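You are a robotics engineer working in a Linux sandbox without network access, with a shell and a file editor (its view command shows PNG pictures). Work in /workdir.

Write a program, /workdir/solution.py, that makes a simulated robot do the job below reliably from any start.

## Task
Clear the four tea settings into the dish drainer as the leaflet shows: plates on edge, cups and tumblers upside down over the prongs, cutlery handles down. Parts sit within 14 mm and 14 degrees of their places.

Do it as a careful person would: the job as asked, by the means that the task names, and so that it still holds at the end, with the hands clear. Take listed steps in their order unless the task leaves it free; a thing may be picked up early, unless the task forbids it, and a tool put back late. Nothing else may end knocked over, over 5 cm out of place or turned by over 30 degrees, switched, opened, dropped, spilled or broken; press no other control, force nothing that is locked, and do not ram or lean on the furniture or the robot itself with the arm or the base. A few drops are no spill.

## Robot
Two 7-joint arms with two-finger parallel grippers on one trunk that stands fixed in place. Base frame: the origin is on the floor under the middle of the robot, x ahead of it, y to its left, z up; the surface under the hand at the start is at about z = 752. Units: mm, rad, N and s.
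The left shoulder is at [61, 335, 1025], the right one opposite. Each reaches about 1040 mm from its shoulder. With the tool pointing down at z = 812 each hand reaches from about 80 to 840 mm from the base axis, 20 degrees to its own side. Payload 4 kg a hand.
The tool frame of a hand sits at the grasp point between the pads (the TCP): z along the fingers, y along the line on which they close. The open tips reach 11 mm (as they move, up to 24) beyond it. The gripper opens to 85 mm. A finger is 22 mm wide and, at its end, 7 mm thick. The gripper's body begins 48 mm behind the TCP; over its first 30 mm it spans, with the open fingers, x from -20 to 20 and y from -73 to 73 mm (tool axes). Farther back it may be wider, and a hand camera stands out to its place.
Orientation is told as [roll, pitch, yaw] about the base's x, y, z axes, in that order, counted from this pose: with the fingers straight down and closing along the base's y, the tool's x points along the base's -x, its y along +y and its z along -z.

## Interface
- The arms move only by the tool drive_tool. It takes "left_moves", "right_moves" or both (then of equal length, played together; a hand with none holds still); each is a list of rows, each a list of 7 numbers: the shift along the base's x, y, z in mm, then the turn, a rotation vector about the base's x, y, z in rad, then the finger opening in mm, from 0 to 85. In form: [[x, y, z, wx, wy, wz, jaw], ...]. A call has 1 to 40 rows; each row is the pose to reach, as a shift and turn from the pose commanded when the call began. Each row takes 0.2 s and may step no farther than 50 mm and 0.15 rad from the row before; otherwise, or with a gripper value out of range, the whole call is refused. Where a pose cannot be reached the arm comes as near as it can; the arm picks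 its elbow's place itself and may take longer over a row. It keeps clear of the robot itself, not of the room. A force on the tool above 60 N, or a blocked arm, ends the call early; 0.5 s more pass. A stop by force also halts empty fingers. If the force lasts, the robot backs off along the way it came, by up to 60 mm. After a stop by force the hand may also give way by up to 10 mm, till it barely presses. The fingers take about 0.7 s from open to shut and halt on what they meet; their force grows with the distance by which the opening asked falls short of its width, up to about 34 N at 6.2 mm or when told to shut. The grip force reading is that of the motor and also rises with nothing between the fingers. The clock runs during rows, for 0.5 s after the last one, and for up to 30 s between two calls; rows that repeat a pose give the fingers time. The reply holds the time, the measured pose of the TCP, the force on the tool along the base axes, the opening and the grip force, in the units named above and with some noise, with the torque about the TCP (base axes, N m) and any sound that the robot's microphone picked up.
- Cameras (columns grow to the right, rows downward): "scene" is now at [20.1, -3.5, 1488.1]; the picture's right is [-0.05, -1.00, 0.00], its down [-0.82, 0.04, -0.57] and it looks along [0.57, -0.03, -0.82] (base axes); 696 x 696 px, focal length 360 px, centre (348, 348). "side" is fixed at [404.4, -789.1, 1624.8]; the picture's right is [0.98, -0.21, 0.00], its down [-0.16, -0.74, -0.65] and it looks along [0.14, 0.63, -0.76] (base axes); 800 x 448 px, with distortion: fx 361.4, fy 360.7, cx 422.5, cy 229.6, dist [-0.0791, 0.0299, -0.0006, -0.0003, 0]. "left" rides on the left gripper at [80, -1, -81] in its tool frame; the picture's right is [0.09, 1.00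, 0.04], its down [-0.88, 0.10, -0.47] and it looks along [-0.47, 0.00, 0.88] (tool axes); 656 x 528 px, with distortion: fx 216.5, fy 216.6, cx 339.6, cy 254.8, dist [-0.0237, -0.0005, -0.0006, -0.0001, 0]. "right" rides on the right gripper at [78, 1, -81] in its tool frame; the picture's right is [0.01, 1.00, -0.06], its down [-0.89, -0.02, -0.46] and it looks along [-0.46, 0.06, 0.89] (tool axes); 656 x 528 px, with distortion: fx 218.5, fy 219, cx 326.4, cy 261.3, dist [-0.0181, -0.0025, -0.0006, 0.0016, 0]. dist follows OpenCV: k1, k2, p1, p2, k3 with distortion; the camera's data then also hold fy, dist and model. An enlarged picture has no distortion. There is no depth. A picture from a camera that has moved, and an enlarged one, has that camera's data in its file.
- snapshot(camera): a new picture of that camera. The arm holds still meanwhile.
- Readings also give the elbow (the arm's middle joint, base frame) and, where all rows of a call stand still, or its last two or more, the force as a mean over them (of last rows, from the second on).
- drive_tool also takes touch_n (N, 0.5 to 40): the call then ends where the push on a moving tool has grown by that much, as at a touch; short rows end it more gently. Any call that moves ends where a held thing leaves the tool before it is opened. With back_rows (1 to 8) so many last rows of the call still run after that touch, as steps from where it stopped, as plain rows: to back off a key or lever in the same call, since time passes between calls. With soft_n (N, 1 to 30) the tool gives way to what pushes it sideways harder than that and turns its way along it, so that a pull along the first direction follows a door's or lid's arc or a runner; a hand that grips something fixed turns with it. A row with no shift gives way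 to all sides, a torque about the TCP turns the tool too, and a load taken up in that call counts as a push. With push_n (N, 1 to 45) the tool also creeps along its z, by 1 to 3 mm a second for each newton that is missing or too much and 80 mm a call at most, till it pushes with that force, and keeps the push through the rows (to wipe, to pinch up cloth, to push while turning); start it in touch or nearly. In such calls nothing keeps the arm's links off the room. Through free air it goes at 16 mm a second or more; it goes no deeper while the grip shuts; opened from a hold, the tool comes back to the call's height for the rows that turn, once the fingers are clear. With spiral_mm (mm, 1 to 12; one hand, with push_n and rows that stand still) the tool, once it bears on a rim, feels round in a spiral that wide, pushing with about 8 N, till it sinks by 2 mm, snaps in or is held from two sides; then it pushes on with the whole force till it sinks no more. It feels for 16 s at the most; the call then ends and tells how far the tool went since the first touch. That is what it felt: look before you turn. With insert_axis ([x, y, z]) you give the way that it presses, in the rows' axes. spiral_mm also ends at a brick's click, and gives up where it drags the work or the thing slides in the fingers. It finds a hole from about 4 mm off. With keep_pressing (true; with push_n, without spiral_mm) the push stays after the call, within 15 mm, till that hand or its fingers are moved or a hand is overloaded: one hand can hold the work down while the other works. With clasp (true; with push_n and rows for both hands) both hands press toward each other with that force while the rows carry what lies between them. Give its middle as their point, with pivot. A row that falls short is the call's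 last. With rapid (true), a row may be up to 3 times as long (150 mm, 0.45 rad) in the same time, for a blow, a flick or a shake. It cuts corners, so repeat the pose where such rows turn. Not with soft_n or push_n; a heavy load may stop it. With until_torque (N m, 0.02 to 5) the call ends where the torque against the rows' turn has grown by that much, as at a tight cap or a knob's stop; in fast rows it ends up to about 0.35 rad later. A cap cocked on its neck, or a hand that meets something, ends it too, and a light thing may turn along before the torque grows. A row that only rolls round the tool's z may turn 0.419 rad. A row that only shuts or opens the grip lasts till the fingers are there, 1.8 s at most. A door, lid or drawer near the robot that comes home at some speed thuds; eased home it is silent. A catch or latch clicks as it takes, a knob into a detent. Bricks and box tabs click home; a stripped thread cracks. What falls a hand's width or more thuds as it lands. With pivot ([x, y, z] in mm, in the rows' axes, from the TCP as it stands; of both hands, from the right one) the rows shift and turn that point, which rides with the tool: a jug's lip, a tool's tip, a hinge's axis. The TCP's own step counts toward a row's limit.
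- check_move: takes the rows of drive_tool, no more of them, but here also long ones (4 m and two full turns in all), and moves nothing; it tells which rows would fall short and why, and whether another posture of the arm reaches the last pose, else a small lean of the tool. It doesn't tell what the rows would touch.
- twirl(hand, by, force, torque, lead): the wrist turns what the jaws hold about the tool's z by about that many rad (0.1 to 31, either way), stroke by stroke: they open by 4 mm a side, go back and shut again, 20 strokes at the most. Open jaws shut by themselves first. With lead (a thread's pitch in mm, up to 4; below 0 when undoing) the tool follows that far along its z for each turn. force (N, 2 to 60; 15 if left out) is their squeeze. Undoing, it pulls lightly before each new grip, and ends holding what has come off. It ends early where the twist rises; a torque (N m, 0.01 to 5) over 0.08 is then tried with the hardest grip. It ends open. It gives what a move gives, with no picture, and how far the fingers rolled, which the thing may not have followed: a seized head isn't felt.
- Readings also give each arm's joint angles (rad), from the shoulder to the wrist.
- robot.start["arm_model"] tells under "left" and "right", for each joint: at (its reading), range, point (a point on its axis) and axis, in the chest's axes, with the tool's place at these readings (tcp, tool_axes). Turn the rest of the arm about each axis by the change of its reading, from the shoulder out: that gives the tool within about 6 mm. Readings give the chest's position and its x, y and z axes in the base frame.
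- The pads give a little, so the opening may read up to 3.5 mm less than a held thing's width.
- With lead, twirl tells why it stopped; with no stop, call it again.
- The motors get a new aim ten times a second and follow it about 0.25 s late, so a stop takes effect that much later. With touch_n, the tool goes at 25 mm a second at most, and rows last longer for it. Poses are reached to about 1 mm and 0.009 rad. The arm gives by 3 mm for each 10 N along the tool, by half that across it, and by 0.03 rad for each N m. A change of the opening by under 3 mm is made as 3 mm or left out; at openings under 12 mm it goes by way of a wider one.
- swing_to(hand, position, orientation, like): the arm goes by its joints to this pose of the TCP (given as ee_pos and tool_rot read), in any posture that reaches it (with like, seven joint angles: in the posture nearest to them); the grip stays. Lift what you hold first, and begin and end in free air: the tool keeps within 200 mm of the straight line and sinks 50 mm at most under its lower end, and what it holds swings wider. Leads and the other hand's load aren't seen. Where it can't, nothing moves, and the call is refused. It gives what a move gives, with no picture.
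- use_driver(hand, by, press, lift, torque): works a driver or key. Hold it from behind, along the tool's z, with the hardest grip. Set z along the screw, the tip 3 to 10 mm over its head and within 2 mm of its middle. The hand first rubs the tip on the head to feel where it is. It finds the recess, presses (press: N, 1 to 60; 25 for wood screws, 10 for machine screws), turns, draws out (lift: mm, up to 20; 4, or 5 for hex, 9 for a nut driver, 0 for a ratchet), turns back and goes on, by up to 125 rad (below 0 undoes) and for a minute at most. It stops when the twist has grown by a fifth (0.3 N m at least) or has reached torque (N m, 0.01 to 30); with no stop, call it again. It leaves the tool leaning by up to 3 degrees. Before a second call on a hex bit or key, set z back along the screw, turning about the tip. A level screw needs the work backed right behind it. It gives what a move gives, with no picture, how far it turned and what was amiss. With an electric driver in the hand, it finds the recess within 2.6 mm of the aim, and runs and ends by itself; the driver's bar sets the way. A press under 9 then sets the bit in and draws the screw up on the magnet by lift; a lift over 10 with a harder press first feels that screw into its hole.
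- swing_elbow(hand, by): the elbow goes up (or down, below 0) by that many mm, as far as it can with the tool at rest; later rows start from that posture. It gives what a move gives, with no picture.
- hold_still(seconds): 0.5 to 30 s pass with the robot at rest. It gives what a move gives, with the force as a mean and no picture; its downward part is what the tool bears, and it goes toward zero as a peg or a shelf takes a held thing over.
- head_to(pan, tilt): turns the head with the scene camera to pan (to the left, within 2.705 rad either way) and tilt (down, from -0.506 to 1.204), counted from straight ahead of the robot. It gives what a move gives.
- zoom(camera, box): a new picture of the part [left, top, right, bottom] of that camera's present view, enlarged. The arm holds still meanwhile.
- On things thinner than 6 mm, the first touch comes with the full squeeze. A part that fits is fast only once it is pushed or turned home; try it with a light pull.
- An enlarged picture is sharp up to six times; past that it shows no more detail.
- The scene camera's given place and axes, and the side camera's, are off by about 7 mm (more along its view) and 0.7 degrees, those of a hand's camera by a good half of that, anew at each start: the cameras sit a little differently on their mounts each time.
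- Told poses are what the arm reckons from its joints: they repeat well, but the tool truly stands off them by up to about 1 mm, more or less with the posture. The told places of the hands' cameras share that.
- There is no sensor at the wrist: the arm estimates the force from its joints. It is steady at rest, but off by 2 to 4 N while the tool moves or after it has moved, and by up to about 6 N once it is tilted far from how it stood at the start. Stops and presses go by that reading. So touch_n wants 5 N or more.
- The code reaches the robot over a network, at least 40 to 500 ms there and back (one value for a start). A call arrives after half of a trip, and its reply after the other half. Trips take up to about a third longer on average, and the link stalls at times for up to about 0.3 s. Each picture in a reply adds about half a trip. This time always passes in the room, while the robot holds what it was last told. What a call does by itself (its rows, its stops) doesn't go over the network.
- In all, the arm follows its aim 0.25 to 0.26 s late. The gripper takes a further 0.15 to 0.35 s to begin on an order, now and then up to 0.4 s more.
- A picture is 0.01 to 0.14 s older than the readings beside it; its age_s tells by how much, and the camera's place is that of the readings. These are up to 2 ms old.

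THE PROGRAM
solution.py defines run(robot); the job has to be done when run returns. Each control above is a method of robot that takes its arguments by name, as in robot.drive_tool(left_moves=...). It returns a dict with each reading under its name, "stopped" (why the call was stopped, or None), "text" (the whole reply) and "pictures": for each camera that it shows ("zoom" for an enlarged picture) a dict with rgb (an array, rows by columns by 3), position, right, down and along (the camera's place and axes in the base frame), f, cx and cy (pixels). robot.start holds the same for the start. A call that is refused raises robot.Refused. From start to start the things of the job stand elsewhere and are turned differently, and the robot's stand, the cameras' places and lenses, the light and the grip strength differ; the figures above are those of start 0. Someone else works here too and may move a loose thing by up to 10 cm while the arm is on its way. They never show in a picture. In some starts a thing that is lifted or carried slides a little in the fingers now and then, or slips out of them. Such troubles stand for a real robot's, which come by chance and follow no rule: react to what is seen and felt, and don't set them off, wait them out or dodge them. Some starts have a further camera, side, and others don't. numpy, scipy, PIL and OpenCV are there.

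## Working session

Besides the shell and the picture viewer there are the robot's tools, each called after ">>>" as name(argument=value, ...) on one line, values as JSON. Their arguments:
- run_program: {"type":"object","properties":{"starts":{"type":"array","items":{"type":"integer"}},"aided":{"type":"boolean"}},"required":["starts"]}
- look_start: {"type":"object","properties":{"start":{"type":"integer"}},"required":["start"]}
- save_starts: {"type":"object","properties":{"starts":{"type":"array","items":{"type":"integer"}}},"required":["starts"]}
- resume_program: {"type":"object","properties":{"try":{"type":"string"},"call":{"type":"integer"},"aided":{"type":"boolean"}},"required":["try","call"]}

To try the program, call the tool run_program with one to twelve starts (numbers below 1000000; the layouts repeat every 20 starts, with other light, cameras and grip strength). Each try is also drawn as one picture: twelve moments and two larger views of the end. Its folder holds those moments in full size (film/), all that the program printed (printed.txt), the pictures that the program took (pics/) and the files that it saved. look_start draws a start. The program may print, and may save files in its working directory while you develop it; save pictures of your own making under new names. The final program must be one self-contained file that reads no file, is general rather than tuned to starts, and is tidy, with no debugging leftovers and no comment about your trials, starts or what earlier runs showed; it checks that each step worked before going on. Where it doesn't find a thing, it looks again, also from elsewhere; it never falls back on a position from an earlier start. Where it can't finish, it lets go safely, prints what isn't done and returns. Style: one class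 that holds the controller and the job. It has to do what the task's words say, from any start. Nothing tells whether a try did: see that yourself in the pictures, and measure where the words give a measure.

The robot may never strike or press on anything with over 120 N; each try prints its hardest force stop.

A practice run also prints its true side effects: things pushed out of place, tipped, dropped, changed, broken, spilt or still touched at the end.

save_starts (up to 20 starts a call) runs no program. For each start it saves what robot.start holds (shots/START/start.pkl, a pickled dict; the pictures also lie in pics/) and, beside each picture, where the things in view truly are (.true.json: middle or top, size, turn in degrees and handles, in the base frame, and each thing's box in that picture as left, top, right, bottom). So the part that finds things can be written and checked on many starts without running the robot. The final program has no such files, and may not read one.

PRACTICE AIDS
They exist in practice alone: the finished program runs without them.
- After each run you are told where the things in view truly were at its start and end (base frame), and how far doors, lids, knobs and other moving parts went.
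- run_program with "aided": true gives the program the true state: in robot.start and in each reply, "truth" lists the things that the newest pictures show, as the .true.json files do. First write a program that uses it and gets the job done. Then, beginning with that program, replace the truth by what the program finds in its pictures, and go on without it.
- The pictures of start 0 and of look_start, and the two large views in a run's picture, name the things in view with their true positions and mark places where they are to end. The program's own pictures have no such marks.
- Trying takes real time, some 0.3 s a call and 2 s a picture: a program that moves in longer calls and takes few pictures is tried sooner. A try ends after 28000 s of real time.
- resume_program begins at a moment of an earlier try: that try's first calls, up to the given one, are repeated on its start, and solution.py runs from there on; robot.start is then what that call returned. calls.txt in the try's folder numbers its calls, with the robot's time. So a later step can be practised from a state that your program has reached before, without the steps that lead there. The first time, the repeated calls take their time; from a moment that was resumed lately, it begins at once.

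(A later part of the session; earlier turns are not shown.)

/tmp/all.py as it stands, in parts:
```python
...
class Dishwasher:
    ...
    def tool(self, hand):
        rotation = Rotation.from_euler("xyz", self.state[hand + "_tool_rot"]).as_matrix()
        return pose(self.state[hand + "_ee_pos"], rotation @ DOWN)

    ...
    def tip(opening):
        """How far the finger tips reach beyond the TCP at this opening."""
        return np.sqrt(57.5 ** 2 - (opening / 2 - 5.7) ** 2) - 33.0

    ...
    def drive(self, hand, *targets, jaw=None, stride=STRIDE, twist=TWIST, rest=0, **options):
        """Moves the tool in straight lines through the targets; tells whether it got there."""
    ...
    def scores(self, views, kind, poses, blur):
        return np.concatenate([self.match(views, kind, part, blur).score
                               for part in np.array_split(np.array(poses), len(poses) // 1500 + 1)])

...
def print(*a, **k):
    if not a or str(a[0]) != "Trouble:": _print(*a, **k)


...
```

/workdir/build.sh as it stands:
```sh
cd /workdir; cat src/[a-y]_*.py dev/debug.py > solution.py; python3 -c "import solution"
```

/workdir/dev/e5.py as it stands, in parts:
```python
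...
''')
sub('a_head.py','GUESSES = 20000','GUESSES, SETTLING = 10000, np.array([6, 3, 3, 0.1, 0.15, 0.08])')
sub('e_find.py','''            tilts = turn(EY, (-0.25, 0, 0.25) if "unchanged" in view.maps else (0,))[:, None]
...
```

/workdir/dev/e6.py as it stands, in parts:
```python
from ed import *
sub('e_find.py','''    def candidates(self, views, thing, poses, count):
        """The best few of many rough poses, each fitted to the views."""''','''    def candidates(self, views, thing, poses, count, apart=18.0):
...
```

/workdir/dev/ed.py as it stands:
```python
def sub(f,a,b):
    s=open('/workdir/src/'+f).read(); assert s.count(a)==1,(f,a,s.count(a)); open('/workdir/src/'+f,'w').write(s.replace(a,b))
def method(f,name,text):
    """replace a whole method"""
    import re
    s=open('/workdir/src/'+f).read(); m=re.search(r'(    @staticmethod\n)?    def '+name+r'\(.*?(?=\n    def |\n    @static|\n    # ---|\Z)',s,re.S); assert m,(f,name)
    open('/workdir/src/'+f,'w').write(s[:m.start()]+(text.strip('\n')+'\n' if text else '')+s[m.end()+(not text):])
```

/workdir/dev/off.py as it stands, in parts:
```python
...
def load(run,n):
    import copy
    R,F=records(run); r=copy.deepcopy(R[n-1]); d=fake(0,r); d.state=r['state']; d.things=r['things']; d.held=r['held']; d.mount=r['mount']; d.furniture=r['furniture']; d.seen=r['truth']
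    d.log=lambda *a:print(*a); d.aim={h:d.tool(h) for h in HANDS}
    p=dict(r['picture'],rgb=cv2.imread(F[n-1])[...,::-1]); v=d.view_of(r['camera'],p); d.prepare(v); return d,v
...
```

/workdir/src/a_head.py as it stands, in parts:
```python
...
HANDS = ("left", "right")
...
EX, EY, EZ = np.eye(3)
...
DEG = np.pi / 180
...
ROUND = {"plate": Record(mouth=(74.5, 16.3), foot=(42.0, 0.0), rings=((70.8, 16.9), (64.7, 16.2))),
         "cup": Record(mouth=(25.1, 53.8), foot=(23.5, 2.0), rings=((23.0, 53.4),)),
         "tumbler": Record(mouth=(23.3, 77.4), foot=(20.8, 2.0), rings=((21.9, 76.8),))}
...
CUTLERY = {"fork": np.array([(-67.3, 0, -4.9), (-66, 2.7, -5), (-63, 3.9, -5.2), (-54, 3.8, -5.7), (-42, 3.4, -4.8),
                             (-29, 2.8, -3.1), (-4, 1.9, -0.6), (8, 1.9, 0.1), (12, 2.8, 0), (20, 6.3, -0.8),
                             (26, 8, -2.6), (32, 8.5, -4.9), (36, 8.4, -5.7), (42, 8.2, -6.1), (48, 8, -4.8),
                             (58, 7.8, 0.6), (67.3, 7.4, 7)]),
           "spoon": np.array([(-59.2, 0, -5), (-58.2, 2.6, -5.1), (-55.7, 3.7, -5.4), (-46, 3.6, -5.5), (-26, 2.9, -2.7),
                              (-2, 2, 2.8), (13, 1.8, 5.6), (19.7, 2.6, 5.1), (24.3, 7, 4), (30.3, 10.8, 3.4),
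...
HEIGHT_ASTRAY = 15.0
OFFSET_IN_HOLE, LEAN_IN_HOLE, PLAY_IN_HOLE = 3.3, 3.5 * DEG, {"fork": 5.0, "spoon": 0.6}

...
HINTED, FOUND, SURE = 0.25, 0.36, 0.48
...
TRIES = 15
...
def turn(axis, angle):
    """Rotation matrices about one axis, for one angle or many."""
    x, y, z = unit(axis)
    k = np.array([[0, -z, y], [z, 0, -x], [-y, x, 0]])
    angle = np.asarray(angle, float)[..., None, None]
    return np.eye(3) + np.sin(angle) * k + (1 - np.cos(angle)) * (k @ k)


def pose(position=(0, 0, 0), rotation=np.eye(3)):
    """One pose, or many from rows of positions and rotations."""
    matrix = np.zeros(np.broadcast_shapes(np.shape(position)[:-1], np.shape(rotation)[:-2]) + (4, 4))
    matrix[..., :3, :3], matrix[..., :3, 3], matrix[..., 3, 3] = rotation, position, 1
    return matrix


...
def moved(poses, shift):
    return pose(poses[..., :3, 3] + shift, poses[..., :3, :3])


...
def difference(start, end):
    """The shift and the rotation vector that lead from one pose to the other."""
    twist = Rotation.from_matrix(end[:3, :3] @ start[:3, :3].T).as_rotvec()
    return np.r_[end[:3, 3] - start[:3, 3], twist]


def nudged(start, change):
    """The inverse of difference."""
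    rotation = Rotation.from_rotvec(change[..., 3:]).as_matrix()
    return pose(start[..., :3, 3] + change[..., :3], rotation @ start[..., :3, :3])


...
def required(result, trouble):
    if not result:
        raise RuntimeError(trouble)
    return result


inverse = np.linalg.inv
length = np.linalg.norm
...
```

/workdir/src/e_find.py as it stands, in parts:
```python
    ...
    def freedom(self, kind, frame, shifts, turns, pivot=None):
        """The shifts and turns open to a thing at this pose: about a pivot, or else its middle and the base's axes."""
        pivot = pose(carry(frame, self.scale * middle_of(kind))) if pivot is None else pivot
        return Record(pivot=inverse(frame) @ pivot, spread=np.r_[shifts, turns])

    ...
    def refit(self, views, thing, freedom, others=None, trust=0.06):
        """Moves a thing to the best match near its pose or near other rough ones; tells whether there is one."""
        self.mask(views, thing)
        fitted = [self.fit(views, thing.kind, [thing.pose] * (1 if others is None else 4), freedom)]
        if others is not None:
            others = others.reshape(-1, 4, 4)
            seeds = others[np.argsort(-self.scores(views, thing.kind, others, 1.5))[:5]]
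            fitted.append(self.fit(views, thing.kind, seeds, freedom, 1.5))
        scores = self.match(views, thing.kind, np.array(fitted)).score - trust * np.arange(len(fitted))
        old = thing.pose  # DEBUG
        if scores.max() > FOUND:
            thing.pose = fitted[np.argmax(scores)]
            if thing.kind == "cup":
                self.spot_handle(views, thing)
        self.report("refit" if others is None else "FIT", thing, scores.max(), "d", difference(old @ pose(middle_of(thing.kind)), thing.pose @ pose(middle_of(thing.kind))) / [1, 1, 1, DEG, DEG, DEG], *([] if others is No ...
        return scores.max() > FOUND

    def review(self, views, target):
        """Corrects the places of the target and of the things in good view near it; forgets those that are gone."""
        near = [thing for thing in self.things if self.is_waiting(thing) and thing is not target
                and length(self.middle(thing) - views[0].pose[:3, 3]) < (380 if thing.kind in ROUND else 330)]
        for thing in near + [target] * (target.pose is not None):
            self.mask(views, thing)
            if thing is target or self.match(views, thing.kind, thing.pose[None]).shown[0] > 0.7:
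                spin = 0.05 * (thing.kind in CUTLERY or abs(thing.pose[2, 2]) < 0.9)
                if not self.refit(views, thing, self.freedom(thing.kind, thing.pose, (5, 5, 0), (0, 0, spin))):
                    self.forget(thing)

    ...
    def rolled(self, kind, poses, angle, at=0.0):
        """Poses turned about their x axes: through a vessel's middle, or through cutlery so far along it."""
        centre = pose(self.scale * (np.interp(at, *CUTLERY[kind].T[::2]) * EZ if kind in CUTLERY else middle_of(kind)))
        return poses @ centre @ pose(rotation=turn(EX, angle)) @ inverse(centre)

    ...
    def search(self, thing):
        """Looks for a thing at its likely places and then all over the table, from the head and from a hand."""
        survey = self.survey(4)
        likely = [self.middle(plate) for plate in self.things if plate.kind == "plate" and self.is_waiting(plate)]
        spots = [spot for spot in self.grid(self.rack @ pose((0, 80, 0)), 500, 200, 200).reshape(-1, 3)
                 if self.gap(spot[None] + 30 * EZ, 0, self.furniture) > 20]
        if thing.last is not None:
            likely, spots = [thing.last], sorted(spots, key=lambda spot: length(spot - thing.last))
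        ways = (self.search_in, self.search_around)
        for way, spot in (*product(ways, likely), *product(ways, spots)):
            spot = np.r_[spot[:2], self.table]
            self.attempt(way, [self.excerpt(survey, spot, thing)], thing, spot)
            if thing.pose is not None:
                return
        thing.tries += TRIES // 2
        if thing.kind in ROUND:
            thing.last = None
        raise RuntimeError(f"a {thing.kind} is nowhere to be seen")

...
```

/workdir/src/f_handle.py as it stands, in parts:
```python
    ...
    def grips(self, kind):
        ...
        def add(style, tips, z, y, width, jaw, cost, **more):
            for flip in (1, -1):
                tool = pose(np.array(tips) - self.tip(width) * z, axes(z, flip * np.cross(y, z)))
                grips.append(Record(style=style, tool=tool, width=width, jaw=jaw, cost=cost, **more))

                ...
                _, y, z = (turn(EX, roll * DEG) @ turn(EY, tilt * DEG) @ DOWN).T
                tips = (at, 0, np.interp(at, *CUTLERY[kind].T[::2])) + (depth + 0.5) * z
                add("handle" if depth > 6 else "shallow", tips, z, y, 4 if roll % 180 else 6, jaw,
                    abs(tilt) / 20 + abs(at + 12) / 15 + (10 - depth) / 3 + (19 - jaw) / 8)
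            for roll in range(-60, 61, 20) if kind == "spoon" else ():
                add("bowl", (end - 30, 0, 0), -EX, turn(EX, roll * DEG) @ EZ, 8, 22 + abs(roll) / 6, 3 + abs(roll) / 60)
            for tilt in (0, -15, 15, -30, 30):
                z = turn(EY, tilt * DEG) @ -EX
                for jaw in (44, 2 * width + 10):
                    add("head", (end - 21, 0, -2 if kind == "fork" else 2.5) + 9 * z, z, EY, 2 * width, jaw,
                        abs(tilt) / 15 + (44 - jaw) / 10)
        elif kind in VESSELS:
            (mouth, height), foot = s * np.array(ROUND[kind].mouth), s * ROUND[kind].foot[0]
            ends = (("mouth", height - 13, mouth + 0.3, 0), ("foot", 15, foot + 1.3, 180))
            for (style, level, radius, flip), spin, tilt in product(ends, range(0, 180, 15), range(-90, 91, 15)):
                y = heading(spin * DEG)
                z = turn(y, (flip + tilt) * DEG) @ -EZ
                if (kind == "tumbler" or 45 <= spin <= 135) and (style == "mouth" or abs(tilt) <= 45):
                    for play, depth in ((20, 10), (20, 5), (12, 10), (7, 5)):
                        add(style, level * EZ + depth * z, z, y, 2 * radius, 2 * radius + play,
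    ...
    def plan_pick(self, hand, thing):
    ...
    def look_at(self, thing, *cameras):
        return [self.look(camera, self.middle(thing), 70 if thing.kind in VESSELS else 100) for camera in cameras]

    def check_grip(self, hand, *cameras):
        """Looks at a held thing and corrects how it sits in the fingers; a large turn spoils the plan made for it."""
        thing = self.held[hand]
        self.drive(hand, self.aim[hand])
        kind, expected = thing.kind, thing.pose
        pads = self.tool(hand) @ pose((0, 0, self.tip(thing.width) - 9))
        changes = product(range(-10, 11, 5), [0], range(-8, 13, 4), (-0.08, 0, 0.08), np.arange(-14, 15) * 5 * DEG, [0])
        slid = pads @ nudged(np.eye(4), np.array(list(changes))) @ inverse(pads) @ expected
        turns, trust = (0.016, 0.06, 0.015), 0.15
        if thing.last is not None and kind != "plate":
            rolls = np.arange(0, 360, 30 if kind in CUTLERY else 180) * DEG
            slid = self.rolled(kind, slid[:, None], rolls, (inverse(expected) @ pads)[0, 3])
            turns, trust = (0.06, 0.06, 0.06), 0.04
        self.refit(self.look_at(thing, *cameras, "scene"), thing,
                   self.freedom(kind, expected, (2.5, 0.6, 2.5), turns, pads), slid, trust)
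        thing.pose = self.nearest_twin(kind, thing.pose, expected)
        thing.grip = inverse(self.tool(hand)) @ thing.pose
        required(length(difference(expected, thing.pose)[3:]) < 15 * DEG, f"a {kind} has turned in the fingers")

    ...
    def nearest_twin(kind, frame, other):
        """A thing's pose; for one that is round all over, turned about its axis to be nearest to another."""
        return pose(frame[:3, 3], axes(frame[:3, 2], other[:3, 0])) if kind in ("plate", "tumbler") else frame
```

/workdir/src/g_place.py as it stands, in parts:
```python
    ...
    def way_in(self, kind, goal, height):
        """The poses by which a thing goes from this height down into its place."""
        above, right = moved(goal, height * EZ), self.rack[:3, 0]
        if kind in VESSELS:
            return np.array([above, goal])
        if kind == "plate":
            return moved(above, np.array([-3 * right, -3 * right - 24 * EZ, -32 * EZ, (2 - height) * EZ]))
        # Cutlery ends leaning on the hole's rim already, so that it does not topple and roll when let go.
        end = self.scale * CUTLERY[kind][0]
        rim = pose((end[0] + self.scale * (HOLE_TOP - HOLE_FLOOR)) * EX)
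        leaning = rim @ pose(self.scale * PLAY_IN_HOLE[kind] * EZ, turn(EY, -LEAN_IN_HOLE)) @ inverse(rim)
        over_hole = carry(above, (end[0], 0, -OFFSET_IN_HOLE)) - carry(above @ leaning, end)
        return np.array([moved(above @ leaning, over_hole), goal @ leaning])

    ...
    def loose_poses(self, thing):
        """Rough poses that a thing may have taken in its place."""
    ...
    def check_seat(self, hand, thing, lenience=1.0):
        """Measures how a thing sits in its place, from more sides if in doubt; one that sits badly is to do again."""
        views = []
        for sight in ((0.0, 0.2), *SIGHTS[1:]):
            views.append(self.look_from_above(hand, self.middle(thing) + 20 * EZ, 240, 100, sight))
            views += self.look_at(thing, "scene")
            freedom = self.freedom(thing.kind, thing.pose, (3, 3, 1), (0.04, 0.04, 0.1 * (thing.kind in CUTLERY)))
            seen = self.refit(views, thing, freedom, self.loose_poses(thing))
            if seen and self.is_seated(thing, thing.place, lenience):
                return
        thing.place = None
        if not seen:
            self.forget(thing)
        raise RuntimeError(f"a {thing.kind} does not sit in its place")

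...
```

```bash
cd /workdir/dev; export OMP_NUM_THREADS=1 OPENBLAS_NUM_THREADS=1; grep -h -B3 "no longer where" ../runs/0{19,20,29,30}_*/log.txt | grep -E "refit [a-z]+ (-|0\.[0-3])" | awk '{printf "%s:%s ", $4,$5}'; echo; cat > e7.py <<'E'
from ed import *
sub('a_head.py','''OFFSET_IN_HOLE, LEAN_IN_HOLE, PLAY_IN_HOLE = 3.3, 3.5 * DEG, {"fork": 5.0, "spoon": 0.6}''','''OFFSET_IN_HOLE = 3.3
PLAY_IN_HOLE = {"fork": 5.0, "spoon": 0.6}
LEAN_IN_HOLE = {"fork": 6.0 * DEG, "spoon": 3.5 * DEG}''')
sub('g_place.py','turn(EY, -LEAN_IN_HOLE))','turn(EY, -LEAN_IN_HOLE[kind]))')
sub('e_find.py','''near other rough ones; tells whether there is one."""''','''near other rough ones, if it is a good one; returns its score."""''')
sub('e_find.py','''        return scores.max() > FOUND
''','''        return scores.max()
''')
sub('e_find.py','''                if not self.refit(views, thing, self.freedom(thing.kind, thing.pose, (5, 5, 0), (0, 0, spin))):
''','''                score = self.refit(views, thing, self.freedom(thing.kind, thing.pose, (5, 5, 0), (0, 0, spin)))
                if score <= (FOUND if thing is target else HINTED):
''')
sub('g_place.py','seen = self.refit(views, thing, freedom, self.loose_poses(thing))','seen = self.refit(views, thing, freedom, self.loose_poses(thing)) > FOUND')
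sub('f_handle.py','''                for jaw in (44, 2 * width + 10):
                    add("head", (end - 21, 0, -2 if kind == "fork" else 2.5) + 9 * z, z, EY, 2 * width, jaw,
                        abs(tilt) / 15 + (44 - jaw) / 10)
''','''                for jaw, depth in product((44, 2 * width + 10), (9, -8)):
                    add("head", (end - 21, 0, -2 if kind == "fork" else 2.5) + depth * z, z, EY, 2 * width, jaw,
                        abs(tilt) / 15 + (44 - jaw) / 10 + (9 - depth) / 3)
''')
method('f_handle.py','check_grip','''
    def measure_grip(self, hand, cameras):
        """The pose in the tool frame in which the cameras and the head show the held thing."""
        thing = self.held[hand]
        kind, expected = thing.kind, thing.pose
        pads = self.tool(hand) @ pose((0, 0, self.tip(thing.width) - 9))
        changes = product(range(-10, 11, 5), [0], range(-8, 13, 4), (-0.08, 0, 0.08), np.arange(-14, 15) * 5 * DEG, [0])
        slid = pads @ nudged(np.eye(4), np.array(list(changes))) @ inverse(pads) @ expected
        turns, trust = (0.016, 0.06, 0.015), 0.15
        if thing.last is not None and kind != "plate":
            rolls = np.arange(0, 360, 30 if kind in CUTLERY else 180) * DEG
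            slid = self.rolled(kind, slid[:, None], rolls, (inverse(expected) @ pads)[0, 3])
            turns, trust = (0.06, 0.06, 0.06), 0.04
        self.refit(self.look_at(thing, *cameras, "scene"), thing,
                   self.freedom(kind, expected, (2.5, 0.6, 2.5), turns, pads), slid, trust)
        return inverse(self.tool(hand)) @ self.nearest_twin(kind, thing.pose, expected)

    def check_grip(self, hand, *cameras):
        """Corrects how a held thing sits in the fingers; a large turn spoils the plan that was made for it."""
        thing = self.held[hand]
        # A slide has to show against a second background too.
        for aside in (0, 12):
            self.drive(hand, moved(self.aim[hand], aside * (EZ - self.rack[:3, 0])))
            grip = self.measure_grip(hand, cameras)
            change = difference(thing.grip, grip)
            if length(change[:3]) < 7 and length(change[3:]) < 7 * DEG:
                break
        thing.grip, thing.pose = grip, self.tool(hand) @ grip
        required(length(change[3:]) < 15 * DEG, f"a {thing.kind} has turned in the fingers")
''')
sub('e_find.py','''        thing.tries += TRIES // 2
        if thing.kind in ROUND:
            thing.last = None
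''','''        thing.tries += TRIES // 3
        if thing.kind in ROUND:
            thing.last = None
''')
E
PYTHONPATH=. python3 e7.py; python3 -W ignore - <<'E'
from off import *
d,v=load('030_start88',301); t=next(t for t in d.things if t.kind=='fork' and t.place==0)
for h in HANDS:
    p=d.plan_pick(h,t); print(p and (p.cost,p.grip.style,p.grip.jaw,p.way[2][:3,2]))
E
cd ..; grep -h "FIT" runs/030_*/log.txt | python3 -c "
import sys,re,numpy as np,collections
C=collections.Counter();N=collections.Counter()
for l in sys.stdin:
    m=re.search(r'FIT (\w+).* d \[(.*?)\]',l); d=np.array(m[2].split(),float); N[m[1]]+=1; C[m[1]]+=np.linalg.norm(d[:3])>7 or np.linalg.norm(d[3:])>7
print(C,N)"
```

```text
tumbler:0.36 tumbler:0.03 fork:0.35 tumbler:0.12 spoon:0.23 plate:0.15 tumbler:0.02 tumbler:0.02 plate:0.12 plate:0.33 cup:0.03 cup:0.03 cup:0.03 cup:0.07 cup:0.07 cup:0.07 cup:0.04 cup:0.03 cup:0.03 cup:0.03 cup:0.03 cup:0.02 cup:0.01 cup:0.04 cup:0.02 cup:0.04 cup:0.04 cup:0.04 tumbler:0.14 cup:0.07 tumbler:0.08 cup:0.05 tumbler:0.09 tumbler:0.07 tumbler:0.09 fork:0.35 fork:0.32 plate:0.09 cup:0.01 
None
None
Counter({'fork': np.int64(14), 'spoon': np.int64(9), 'cup': np.int64(3), 'plate': np.int64(0), 'tumbler': np.int64(0)}) Counter({'spoon': 243, 'fork': 243, 'cup': 192, 'tumbler': 191, 'plate': 144})
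```

```bash
cd /workdir; sh build.sh; wc -l solution.py src/*.py; ls; ls runs | tail -20
```

```text
  1937 solution.py
   188 src/a_head.py
   424 src/b_arm.py
   235 src/c_see.py
   210 src/d_match.py
   279 src/e_find.py
   323 src/f_handle.py
   222 src/g_place.py
  3818 total
build.sh
dev
pics
runs
shots
solution.py
src
start0
029_start69
029_start80
029_start81
029_start82
029_start83
029_start84
029_start85
029_start86
030_start100
030_start101
030_start102
030_start103
030_start104
030_start105
030_start106
030_start107
030_start83
030_start87
030_start88
030_start89
```

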